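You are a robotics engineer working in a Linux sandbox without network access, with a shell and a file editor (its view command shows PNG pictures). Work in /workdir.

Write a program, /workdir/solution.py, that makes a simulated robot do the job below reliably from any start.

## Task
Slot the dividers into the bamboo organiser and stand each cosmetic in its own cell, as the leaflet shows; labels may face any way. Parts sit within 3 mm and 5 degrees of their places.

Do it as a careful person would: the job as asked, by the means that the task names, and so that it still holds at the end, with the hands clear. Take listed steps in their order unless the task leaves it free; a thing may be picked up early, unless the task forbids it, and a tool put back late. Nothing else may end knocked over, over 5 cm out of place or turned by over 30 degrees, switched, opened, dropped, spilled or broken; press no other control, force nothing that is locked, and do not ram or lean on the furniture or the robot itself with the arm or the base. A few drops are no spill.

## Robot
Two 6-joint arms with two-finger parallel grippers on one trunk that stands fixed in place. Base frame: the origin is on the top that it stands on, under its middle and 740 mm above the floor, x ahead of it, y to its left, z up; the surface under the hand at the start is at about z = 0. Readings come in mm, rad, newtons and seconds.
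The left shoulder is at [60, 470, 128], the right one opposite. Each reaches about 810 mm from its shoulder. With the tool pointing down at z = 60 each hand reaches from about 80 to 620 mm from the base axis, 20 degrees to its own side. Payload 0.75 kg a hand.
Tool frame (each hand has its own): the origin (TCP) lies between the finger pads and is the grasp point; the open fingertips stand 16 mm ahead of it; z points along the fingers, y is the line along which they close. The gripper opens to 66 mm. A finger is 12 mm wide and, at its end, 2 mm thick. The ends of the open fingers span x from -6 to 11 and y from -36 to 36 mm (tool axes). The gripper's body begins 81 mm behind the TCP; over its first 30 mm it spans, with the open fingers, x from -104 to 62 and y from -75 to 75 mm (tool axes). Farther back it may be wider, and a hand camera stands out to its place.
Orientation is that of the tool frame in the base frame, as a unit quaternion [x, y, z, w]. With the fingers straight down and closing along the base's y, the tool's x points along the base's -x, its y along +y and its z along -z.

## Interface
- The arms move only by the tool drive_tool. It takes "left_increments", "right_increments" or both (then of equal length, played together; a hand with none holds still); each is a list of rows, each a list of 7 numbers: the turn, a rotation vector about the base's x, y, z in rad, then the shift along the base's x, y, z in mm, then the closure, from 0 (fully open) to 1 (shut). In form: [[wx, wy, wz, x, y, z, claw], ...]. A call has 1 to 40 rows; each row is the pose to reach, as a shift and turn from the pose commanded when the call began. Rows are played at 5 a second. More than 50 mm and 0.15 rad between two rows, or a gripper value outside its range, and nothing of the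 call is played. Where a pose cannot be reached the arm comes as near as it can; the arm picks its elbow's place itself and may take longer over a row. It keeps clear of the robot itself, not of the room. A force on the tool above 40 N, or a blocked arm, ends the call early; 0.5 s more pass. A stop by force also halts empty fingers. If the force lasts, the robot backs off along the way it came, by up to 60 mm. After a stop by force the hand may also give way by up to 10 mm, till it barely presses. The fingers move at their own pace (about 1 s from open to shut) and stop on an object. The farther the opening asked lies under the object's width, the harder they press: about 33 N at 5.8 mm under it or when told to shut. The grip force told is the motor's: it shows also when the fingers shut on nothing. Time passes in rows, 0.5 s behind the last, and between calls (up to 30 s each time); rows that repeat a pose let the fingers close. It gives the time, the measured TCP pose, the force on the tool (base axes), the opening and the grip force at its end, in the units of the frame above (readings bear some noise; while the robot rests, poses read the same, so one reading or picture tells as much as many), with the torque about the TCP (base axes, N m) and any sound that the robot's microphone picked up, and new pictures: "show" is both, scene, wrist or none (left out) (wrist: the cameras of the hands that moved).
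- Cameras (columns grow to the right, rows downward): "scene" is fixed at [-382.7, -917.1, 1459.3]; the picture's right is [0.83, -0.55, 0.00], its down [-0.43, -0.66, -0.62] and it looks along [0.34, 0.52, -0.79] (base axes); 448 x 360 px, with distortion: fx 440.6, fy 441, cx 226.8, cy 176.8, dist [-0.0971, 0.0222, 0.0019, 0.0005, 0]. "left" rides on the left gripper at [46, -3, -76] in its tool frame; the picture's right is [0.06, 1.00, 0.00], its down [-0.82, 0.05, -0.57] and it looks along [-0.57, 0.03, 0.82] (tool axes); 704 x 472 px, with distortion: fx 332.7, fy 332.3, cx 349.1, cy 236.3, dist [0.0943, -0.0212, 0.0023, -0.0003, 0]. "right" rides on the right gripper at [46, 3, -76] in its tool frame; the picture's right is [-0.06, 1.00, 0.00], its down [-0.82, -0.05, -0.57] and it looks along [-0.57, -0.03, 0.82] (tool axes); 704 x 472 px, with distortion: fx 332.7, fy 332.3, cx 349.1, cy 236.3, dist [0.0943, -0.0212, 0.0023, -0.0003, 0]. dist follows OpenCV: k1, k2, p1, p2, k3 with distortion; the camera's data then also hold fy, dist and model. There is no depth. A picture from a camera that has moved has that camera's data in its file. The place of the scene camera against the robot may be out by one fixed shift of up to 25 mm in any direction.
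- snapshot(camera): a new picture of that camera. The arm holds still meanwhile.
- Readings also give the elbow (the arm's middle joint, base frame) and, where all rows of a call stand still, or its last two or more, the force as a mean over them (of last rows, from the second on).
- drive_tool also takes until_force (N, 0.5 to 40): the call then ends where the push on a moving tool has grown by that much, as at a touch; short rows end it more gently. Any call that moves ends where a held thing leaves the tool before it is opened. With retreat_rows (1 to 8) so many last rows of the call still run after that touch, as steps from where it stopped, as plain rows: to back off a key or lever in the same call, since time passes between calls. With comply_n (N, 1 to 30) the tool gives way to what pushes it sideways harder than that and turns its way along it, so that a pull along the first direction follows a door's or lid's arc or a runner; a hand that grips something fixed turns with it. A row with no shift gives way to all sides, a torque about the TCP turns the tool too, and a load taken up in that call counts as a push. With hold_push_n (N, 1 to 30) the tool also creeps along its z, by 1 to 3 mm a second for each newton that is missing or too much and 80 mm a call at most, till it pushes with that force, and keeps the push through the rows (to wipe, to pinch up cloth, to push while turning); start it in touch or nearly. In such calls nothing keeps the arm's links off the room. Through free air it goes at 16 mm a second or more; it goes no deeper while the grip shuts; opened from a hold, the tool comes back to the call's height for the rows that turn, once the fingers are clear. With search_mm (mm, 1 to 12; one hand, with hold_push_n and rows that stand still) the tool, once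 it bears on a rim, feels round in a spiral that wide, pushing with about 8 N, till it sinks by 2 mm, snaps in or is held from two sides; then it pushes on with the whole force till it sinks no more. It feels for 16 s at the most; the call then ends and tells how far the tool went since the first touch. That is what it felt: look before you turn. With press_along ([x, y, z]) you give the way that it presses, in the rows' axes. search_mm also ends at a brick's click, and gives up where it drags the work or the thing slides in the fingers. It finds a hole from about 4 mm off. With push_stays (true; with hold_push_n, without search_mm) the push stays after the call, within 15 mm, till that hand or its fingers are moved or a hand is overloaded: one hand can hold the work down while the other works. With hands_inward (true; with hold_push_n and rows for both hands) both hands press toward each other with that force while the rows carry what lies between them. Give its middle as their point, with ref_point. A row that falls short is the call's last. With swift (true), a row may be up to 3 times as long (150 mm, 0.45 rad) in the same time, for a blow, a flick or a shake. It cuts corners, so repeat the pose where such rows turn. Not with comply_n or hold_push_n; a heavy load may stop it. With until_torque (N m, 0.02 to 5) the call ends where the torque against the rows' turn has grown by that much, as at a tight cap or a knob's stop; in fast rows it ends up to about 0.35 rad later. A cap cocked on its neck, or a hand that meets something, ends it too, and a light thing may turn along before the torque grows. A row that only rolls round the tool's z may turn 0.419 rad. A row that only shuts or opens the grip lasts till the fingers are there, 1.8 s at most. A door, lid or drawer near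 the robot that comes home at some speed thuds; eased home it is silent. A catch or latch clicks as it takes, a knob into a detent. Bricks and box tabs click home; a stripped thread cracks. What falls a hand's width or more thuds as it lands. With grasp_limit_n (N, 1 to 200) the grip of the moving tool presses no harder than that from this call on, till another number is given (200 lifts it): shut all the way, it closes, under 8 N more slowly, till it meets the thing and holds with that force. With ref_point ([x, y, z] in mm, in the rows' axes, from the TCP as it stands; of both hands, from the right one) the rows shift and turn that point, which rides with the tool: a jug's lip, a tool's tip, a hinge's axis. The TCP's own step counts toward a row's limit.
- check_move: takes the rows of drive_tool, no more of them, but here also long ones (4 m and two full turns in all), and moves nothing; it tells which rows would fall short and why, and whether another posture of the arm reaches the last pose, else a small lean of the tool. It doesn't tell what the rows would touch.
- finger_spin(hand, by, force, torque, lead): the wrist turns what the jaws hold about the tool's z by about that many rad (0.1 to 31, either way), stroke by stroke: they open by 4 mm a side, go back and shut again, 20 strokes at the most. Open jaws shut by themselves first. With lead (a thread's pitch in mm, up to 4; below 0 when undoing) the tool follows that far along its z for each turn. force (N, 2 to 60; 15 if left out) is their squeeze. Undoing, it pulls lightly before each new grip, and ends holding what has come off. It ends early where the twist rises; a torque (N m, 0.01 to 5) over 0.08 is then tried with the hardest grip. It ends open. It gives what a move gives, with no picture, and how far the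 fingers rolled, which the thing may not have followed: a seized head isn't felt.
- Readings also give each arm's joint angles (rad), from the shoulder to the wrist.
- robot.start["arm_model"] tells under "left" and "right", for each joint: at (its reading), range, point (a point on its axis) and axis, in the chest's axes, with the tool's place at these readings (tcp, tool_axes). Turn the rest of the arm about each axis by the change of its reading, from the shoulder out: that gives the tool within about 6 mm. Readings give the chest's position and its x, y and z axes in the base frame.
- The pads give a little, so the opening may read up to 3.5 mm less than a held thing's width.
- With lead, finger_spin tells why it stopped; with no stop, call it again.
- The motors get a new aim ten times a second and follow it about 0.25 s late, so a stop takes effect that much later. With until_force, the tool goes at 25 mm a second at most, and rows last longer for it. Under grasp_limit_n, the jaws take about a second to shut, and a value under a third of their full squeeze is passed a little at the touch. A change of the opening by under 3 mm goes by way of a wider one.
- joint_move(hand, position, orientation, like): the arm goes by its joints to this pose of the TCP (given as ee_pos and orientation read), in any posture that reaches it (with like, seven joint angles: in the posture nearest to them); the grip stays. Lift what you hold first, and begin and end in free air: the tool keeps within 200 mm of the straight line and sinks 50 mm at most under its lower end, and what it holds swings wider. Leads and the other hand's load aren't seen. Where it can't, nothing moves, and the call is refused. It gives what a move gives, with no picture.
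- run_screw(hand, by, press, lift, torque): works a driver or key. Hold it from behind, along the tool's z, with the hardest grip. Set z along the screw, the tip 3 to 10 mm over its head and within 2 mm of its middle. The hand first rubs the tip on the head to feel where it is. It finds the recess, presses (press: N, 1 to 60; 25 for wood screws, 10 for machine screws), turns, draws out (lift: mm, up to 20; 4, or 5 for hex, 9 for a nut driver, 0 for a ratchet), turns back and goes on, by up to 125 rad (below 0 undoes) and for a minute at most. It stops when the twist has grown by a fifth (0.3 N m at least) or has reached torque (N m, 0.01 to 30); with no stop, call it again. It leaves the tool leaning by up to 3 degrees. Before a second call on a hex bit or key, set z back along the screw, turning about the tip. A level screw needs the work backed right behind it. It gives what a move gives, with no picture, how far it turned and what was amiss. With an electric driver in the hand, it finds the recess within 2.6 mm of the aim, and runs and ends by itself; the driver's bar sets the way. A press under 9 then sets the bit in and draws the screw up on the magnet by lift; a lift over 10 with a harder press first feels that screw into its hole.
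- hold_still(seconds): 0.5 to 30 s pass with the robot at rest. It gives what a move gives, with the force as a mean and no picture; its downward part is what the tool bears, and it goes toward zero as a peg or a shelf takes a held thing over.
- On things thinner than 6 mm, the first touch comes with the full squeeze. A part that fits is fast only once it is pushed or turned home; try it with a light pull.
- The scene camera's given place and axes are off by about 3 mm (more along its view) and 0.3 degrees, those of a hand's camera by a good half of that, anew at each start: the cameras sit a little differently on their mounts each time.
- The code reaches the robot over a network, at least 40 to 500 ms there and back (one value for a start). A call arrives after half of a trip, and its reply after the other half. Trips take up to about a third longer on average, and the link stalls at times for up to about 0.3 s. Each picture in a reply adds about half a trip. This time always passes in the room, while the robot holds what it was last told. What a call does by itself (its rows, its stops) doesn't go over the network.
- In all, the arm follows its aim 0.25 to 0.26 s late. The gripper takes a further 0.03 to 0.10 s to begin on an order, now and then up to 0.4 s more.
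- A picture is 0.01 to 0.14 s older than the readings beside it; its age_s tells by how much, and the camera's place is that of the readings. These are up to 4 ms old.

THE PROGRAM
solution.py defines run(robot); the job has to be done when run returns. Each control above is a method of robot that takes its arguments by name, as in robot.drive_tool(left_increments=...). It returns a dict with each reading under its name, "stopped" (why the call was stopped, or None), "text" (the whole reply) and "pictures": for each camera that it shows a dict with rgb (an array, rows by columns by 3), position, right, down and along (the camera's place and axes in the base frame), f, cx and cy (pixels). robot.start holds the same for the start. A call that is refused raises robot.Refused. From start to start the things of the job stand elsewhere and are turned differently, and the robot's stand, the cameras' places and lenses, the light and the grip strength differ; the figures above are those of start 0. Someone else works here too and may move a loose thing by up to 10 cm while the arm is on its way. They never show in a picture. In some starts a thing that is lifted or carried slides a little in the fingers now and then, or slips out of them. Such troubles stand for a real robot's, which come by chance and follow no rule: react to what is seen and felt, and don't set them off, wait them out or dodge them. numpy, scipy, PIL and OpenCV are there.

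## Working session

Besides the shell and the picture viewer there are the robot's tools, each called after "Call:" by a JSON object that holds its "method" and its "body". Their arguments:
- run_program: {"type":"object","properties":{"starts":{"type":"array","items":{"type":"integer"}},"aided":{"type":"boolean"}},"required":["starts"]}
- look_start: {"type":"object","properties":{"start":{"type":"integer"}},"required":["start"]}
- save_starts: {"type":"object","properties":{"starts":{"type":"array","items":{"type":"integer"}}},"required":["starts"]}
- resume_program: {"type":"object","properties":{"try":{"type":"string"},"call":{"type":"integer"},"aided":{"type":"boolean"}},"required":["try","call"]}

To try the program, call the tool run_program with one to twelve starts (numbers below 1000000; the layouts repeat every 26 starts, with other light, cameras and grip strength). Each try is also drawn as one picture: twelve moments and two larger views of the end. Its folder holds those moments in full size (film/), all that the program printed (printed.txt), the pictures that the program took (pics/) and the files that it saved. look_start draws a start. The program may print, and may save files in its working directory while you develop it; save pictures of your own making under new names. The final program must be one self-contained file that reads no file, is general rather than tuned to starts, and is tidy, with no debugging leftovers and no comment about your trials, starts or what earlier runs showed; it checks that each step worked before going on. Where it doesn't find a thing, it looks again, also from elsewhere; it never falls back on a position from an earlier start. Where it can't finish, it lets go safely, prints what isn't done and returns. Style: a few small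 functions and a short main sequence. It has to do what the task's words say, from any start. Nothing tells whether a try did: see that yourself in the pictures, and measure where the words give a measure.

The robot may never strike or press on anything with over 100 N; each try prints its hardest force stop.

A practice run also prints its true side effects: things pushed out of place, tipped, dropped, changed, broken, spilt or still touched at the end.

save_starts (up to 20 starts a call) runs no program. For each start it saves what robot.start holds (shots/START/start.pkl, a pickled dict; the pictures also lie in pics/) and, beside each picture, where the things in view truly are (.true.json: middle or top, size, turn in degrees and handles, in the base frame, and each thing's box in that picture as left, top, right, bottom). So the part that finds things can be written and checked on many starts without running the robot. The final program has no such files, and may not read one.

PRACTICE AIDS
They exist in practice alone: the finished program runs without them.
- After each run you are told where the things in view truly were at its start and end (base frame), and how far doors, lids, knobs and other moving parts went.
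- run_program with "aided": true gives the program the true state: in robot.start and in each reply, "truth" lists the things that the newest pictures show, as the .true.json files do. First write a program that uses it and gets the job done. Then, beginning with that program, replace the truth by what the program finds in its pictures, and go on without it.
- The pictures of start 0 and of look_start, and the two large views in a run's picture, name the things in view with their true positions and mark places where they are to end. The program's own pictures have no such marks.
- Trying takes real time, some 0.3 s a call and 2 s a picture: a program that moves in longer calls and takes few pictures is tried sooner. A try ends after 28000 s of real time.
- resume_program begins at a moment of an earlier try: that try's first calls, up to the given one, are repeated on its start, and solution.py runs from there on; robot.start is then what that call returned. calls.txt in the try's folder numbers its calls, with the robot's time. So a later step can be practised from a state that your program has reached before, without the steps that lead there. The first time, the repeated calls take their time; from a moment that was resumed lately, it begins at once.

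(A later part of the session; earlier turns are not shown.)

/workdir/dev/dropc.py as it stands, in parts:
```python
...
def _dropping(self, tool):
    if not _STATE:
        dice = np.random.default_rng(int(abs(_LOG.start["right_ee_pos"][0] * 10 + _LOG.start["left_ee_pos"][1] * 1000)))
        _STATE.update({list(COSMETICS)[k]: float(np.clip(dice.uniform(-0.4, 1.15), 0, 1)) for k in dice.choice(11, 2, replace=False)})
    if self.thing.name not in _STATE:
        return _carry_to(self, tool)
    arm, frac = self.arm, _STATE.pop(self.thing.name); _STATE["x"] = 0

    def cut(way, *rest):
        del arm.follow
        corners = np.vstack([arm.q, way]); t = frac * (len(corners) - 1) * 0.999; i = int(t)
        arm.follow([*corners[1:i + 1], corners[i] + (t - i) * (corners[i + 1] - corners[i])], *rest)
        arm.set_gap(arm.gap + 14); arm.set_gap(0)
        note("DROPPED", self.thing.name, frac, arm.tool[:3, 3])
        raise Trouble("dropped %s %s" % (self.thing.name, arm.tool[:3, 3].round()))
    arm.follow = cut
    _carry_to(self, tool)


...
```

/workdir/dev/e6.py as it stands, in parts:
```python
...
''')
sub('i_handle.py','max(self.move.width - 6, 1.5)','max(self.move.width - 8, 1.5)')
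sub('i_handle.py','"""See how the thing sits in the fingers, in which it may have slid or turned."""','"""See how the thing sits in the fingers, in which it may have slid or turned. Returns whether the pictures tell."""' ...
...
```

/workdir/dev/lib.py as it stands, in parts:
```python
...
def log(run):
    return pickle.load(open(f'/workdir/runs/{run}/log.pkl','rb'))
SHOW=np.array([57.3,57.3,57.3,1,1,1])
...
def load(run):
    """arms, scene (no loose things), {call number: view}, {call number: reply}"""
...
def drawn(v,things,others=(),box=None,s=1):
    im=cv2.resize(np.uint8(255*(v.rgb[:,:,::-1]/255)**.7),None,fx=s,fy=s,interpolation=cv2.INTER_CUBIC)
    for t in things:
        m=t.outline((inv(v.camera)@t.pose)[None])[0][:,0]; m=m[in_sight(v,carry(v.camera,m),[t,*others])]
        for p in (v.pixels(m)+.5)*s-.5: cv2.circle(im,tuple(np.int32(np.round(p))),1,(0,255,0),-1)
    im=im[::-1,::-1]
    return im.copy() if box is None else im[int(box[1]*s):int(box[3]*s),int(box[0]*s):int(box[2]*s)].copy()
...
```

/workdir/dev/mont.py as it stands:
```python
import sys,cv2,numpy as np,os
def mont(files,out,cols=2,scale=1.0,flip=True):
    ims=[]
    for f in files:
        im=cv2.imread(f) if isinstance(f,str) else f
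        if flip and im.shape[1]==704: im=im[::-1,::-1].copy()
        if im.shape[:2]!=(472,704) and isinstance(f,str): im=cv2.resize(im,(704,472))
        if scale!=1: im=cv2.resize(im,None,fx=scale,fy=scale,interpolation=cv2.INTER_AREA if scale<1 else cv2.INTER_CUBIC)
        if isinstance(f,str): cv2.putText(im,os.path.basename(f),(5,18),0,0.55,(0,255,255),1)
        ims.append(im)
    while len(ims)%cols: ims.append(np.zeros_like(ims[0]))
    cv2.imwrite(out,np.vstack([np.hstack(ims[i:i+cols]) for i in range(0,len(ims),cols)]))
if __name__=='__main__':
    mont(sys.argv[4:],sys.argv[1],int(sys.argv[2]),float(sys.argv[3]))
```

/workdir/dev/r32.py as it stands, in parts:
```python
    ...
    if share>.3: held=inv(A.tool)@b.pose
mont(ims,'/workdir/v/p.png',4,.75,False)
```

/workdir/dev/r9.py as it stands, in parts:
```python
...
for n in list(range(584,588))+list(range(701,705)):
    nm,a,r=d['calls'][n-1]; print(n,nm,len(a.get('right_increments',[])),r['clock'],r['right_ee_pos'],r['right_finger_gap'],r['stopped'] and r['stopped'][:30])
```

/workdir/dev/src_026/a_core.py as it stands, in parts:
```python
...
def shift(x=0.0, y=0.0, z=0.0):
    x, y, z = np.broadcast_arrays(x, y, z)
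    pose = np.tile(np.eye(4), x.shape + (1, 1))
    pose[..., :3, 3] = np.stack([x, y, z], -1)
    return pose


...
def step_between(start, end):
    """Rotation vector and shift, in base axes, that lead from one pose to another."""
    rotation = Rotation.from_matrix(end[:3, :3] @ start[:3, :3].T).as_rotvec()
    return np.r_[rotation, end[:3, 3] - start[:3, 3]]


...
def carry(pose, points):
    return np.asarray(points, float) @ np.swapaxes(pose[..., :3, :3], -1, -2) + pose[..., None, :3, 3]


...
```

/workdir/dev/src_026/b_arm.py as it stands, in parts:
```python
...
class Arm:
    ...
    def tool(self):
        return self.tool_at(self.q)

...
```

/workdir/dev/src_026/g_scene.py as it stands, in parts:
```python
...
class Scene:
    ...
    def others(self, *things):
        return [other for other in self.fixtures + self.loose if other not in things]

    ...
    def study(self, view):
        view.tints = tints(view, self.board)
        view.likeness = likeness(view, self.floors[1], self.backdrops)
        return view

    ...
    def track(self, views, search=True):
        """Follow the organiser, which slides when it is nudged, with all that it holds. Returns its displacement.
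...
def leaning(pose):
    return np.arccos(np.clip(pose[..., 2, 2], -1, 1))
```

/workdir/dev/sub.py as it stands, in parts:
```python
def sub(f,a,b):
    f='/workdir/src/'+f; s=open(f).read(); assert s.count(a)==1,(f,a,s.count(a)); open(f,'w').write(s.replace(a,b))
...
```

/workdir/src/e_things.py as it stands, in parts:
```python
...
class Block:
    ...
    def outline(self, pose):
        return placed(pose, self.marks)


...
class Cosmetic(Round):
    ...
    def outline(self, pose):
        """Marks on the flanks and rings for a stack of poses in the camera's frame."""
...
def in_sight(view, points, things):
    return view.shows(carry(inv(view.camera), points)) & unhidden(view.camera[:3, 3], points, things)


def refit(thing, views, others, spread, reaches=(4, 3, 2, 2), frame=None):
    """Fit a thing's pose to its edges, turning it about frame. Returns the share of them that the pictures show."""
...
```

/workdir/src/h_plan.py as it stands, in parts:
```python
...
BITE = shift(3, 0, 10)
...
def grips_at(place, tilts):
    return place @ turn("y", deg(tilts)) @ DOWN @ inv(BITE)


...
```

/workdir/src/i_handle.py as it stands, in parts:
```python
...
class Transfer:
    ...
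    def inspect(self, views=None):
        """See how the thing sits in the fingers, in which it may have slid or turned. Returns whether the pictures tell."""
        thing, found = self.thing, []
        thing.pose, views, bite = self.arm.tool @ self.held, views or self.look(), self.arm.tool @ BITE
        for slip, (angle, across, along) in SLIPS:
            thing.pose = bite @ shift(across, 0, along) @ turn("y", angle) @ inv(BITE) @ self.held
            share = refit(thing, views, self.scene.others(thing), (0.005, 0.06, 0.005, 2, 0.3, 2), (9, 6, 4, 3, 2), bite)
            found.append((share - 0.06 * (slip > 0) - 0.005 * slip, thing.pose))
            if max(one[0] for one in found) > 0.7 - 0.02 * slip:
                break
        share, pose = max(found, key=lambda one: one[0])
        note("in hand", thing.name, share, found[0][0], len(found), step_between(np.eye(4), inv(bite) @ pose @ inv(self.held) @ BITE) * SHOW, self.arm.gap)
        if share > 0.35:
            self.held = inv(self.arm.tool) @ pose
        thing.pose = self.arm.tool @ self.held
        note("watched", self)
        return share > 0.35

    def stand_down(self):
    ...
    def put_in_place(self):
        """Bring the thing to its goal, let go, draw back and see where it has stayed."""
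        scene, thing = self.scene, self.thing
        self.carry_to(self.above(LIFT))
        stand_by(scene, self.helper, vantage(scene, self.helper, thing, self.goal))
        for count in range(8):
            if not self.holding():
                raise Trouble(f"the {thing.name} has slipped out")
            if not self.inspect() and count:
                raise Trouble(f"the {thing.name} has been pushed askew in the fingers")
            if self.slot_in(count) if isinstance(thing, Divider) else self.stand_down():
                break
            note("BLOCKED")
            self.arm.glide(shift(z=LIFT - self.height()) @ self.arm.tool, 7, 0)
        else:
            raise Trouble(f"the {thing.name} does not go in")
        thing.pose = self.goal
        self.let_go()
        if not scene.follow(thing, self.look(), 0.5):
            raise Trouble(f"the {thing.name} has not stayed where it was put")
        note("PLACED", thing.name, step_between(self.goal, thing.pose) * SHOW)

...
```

View /workdir/runs/028_start200/film.png

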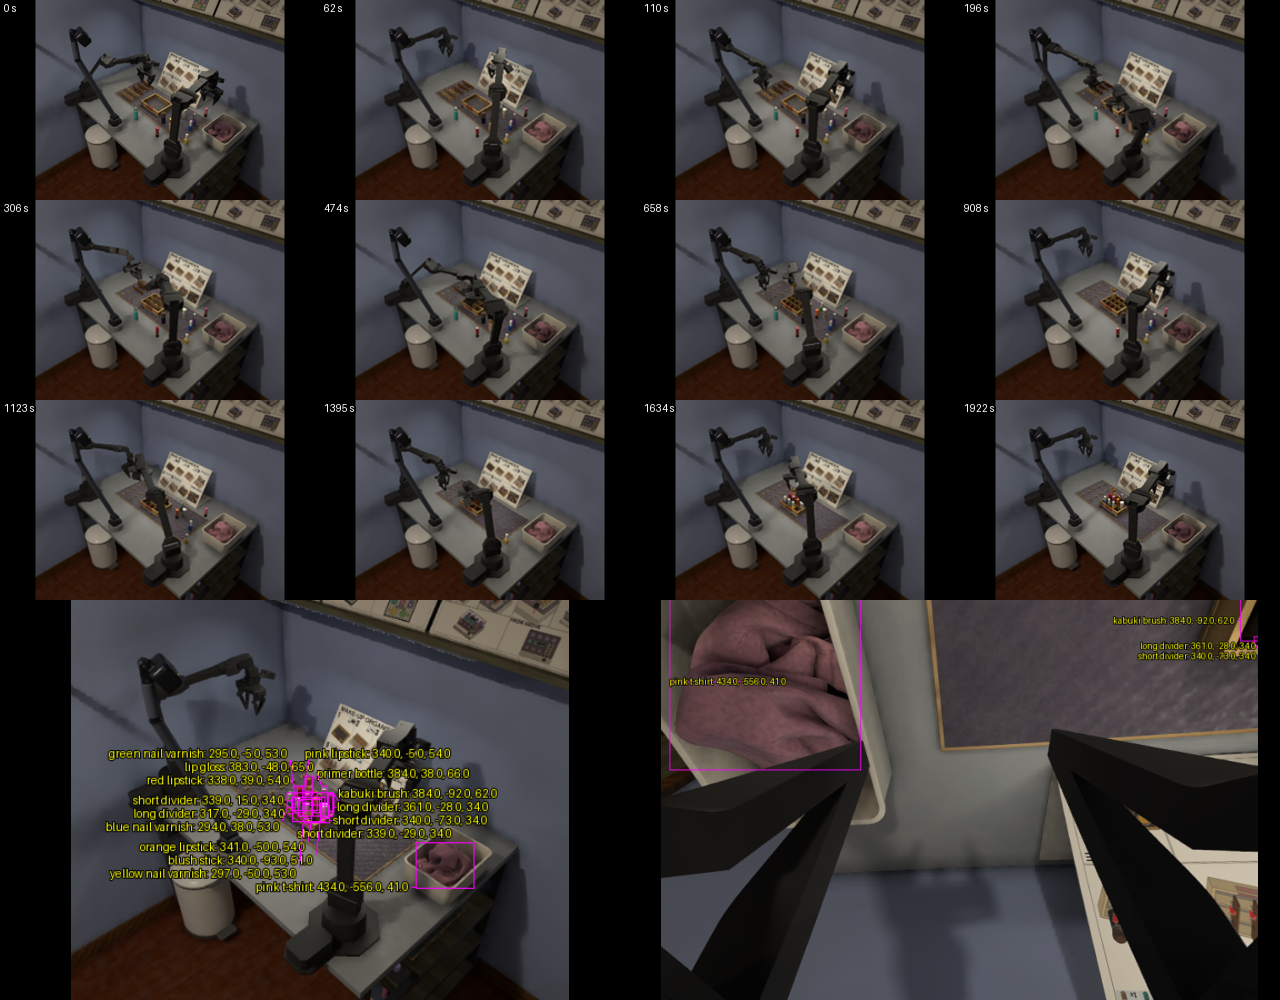

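```bash
cd /workdir/dev; export OMP_NUM_THREADS=1 OPENBLAS_NUM_THREADS=1
cat > r36.py <<'E'
from lib import *
from mont import mont
d=log('028_start200')
for n in (288,289,290,291):
    nm,a,r=d['calls'][n-1]; print(n,nm,r['clock'],r['right_ee_pos'],r['right_finger_gap'],r['text'][:300].replace('\n',' ') if n==290 else '')
rows=np.array(d['calls'][289][1]['right_increments']); print(rows[:,:6])
ims=[]
for run,n in (('028_start209',352),('028_start210',324),('028_start216',348)):
    arms,S,V,R=load(run); b=S.things[8]; side,own=S.study(V[n-1]),S.study(V[n]); S.loose=[]
    S.track([side]); S.track([side]); side.camera=S.track([own],search=False)@side.camera
    b.pose=own.tool@inv(grips_at(shift(z=49),np.array([-10 if '216' in run else 0]))[0])
    if leaning(b.pose)>.1: b.pose=own.tool@inv(grips_at(shift(z=49),np.array([10]))[0])
    p=b.pose
    for vs in ([side],[own],[side,own]):
        b.pose=p; print(run,refit(b,vs,S.others(b),(0.005, 0.06, 0.005, 2, 0.3, 2), (9, 6, 4, 3, 2),own.tool@BITE),step_between(np.eye(4),inv(own.tool@BITE)@b.pose@inv(p)@own.tool@BITE)*SHOW)
    m=b.outline((inv(own.camera)@b.pose)[None])[0][:,0]; print(np.percentile(m[in_sight(own,carry(own.camera,m),[b]),2],[0,25,50,75,100]))
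    ims+=[drawn(side,[b],S.others(b),None,1),drawn(own,[b],S.others(b),None,1)]
mont(ims,'/workdir/v/p.png',2,1,False)
E
python r36.py
```

```text
288 drive_tool 706.2 [147.8, -28.4, 99.8] 19.7 
289 drive_tool 709.0 [147.6, -28.1, 154.5] 19.7 
290 drive_tool 713.8 [267.9, -25.9, 236.8] 0.0 clock: 713.8 left_ee_pos: [388.7, 367.1, 277.8] left_orientation: [0.015, 1.0, -0.01, 0.004] left_force: [2.1, -0.7, 1.7] left_wrist_torque: [-0.01, 0.07, -0.03] left_finger_gap: 65.6 left_gripper_force: 0.0 left_joint angles: [0.293, -0.047, 0.0, 1.461, 0.019, 1.716, 0.264] left_elbow: [104.0, 456.
291 drive_tool 715.2 [266.3, -26.8, 236.8] 8.2 
[[ -0.01   0.    -0.01  -0.35   3.88  17.08]
 [ -0.01   0.    -0.    -0.45   4.23  37.98]
 [ -0.01   0.    -0.    -0.81   2.98  58.69]
 [ -0.01   0.    -0.01   0.85   0.02  78.11]
 [ -0.    -0.02  -0.14  11.22   0.35  80.89]
 [  0.    -0.03  -0.26  19.83   1.33  80.66]
 [  0.    -0.04  -0.39  28.51   2.14  80.47]
 [  0.    -0.05  -0.51  37.25   2.79  80.32]
 [  0.    -0.06  -0.63  46.05   3.27  80.21]
 [  0.    -0.07  -0.76  54.91   3.57  80.15]
 [  0.01  -0.07  -0.88  63.83   3.7   80.13]
 [  0.01  -0.08  -1.01  72.79   3.66  80.15]
 [  0.01  -0.08  -1.13  81.8    3.44  80.22]
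 [  0.01  -0.08  -1.25  90.86   3.03  80.33]
 [  0.01  -0.08  -1.38  99.95   2.45  80.48]
 [  0.02  -0.08  -1.5  109.07   1.68  80.68]
 [  0.02  -0.07  -1.63 118.22   0.72  80.91]
 [  0.02  -0.07  -1.75 127.4   -0.42  81.2 ]
 [  0.02  -0.06  -1.87 136.6   -1.76  81.52]
 [  0.02  -0.04  -2.   145.81  -3.28  81.89]
 [  0.03  -0.03  -2.12 155.03  -4.99  82.3 ]
 [  0.03  -0.01  -2.24 164.26  -6.9   82.75]
 [  0.03   0.    -2.37 173.5   -9.    83.25]
 [  0.03   0.03  -2.49 182.73 -11.29  83.79]
 [  0.03   0.05  -2.61 191.95 -13.78  84.37]
 [  0.03   0.08  -2.73 201.16 -16.47  85.  ]
 [  0.03   0.11  -2.85 210.35 -19.35  85.67]
 [  0.02   0.11  -2.87 219.33  -4.04  64.25]
 [  0.02   0.11  -2.86 225.36  13.59  41.81]
 [  0.02   0.12  -2.86 233.58  28.    18.29]
 [  0.02   0.12  -2.86 233.58  28.    18.29]
 [  0.02   0.12  -2.86 233.58  28.    18.29]
 [  0.02   0.12  -2.86 234.56  24.63  22.94]]
028_start209 0.43497123851043873 [ 0.    0.37 -0.   -1.18 -0.01  0.4 ]
028_start209 0.28499992379885786 [ 0.03  0.86 -0.   -1.05 -0.    0.81]
028_start209 0.35710878768864196 [ 0.12  0.72 -0.   -1.06 -0.12  0.73]
[ 58.74  66.22  85.13 119.39 132.67]
028_start210 0.44284149272661066 [-0.   -0.17  0.   -0.86 -0.01  0.32]
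028_start210 0.2771722359588831 [ 0.1   1.52 -0.   -1.29  0.03  1.92]
028_start210 0.34271526517011064 [ 0.16  1.21 -0.   -1.26  0.01  1.72]
[ 54.27  61.82  80.54 114.53 127.88]
028_start216 0.5617958294987114 [-0.02 -0.14 -0.   -1.14  0.06 -0.08]
028_start216 0.4437145768570913 [ 0.11  0.24  0.02  0.09  0.03 -2.86]
028_start216 0.4117959573729092 [ 0.03 -0.23  0.   -0.65  0.18 -1.6 ]
[ 53.16  62.99  80.36 112.78 135.09]
```

View /workdir/v/p.png

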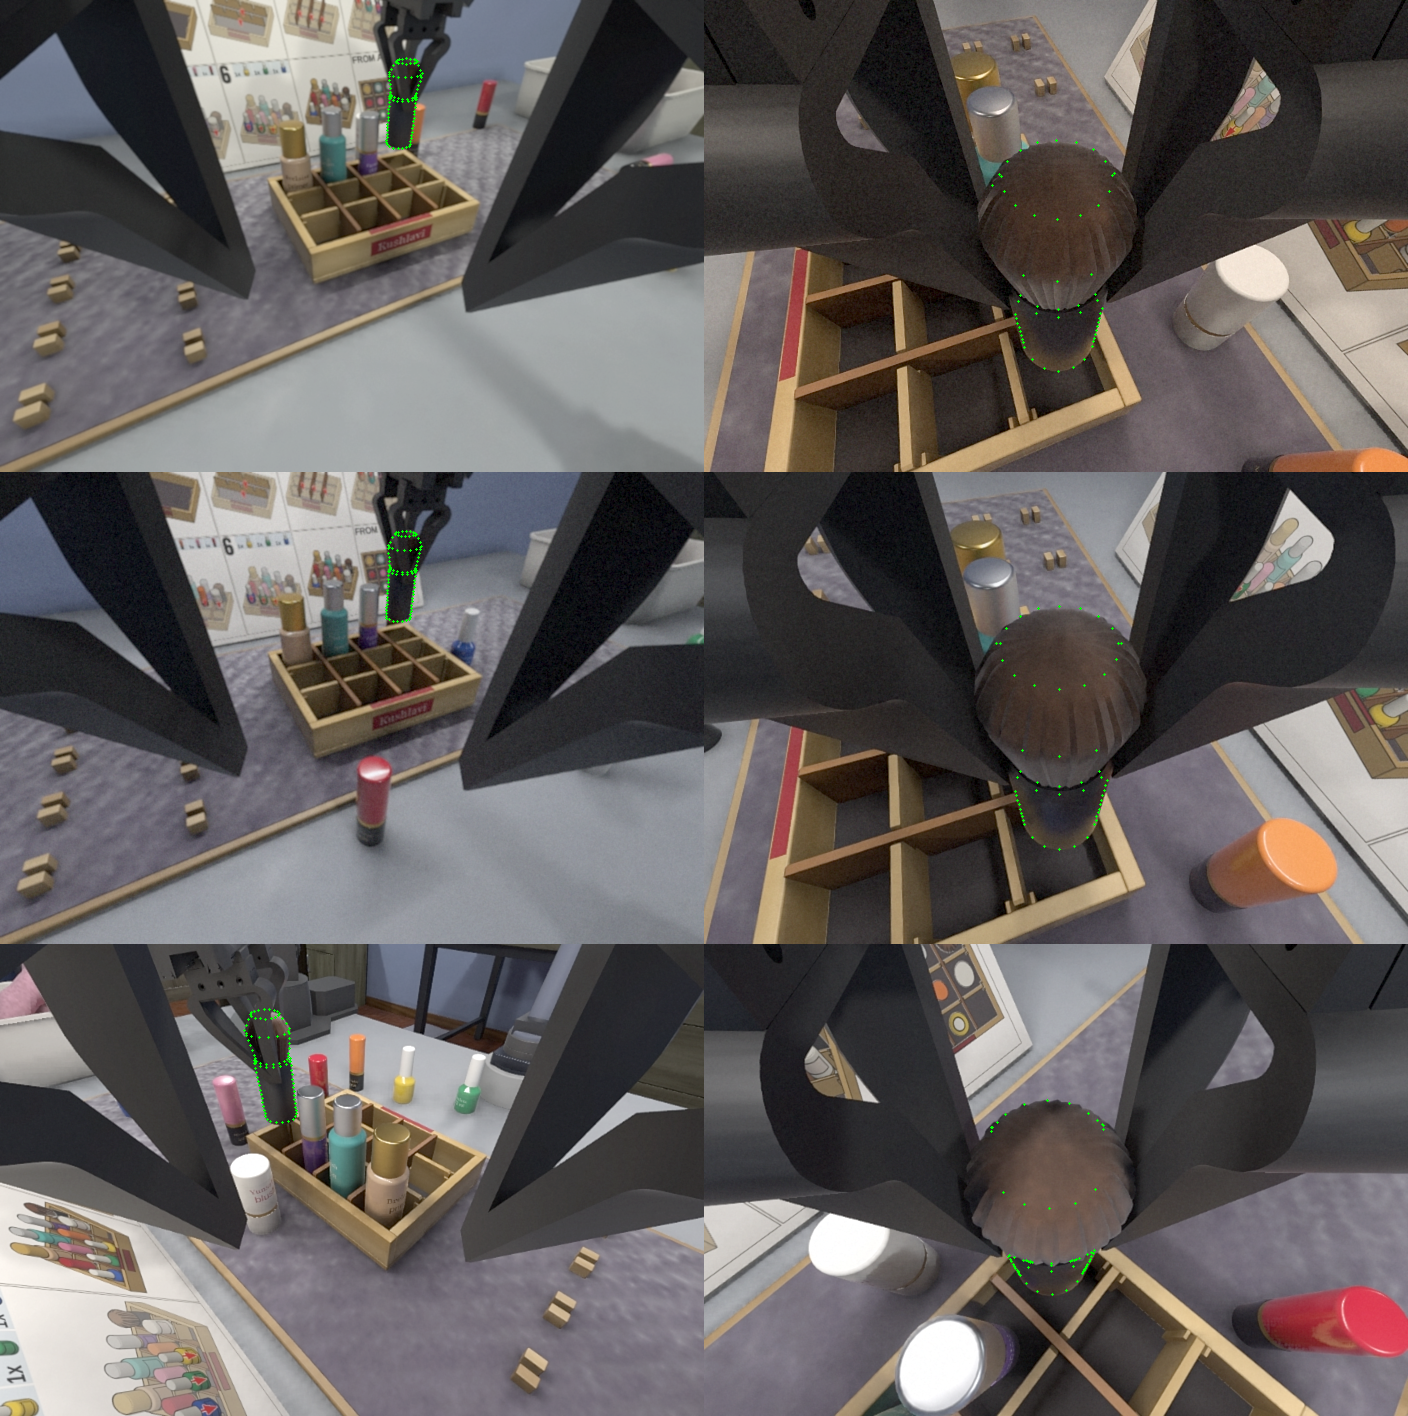

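```bash
cd /workdir/dev; cat > e7.py <<'E'
from sub import *
sub('i_handle.py','Returns whether the pictures tell."""','Returns how sure that is."""')
sub('i_handle.py','        if share > 0.35:\n','        if share > 0.25:\n')
sub('i_handle.py','        return share > 0.35\n','        return share\n')
sub('i_handle.py','if not self.inspect() and count:','if self.inspect() < 0.35 and count:')
E
python e7.py && python build.py --final && python unused.py; awk 'length>140{print FNR": "length}' ../solution.py; diff solution_026.py ../solution.py; cp ../solution.py solution_029.py; rm -rf src_029; cp -r ../src src_029
```

```text
1592 lines
undefined set()
460c460
<     "kabuki brush": ([(1.2, 54, 14.4, 14.7, "black"), (56, 77.8, 13.6, 17.2, "brown"), (77.8, 88.7, 17.2, 10.7, "brown")], (72, 40)),
---
>     "kabuki brush": ([(1.2, 54, 14.4, 14.7, "black"), (56, 77.8, 13.6, 17.2, "brown"), (77.8, 88.7, 17.2, 10.7, "brown")], (49, 40, 72)),
520,523c520
<     """A bottle, stick or brush.
< 
<     A hold is a place to grip, the width there and how much less it is liked; badge spans the colour that it is known by.
<     """
---
>     """A bottle, stick or brush; badge spans the colour that it is known by."""
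529,530c526
<         self.holds = [(shift(z=z), 2 * np.interp(z + np.arange(-7, 11), *self.profile).max(),
<                        (self.height - z - 17) / 8 + 5 * (z > self.height - 12)) for z in COSMETICS[name][1]]
---
>         self.holds = [self.hold(z) for z in COSMETICS[name][1]]
533a530,534
>     def hold(self, z):
>         """A place to grip, the width that the fingers have to pass, and how much less the place is liked. A bulge swivels."""
>         radii = np.interp(np.arange(z - 7, self.height), *self.profile)
>         return shift(z=z), 2 * radii.max(), (self.height - z - 17) / 8 + 5 * (z > self.height - 12) + 16 * (np.ptp(radii[:18]) > 2)
> 
1167c1168,1170
<         if freed and freed.score > (direct.score + 3 if direct else 0) and (aside := by_way_of_spot(scene, other, other.pose, False)[0]):
---
>         helps = freed and freed.score > (direct.score + 3 if direct else 0)
>         crowds = not (direct or first) and other.distance(carry(thing.pose, thing.shell)).min() < 40
>         if (helps or crowds) and (aside := by_way_of_spot(scene, other, other.pose, False)[0]):
1285c1288
<         return self.arm.closure == 1 and max(self.move.width - 6, 1.5) < self.arm.gap < self.move.width + 3
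---
>         return self.arm.closure == 1 and max(self.move.width - 8, 1.5) < self.arm.gap < self.move.width + 3
1353c1356
<         """See how the thing sits in the fingers, in which it may have slid or turned."""
---
>         """See how the thing sits in the fingers, in which it may have slid or turned. Returns how sure that is."""
1363c1366
<         if share > 0.3:
---
>         if share > 0.25:
1365a1369
>         return share
1420c1424,1425
<             self.inspect()
---
>             if self.inspect() < 0.35 and count:
>                 raise Trouble(f"the {thing.name} has been pushed askew in the fingers")
```

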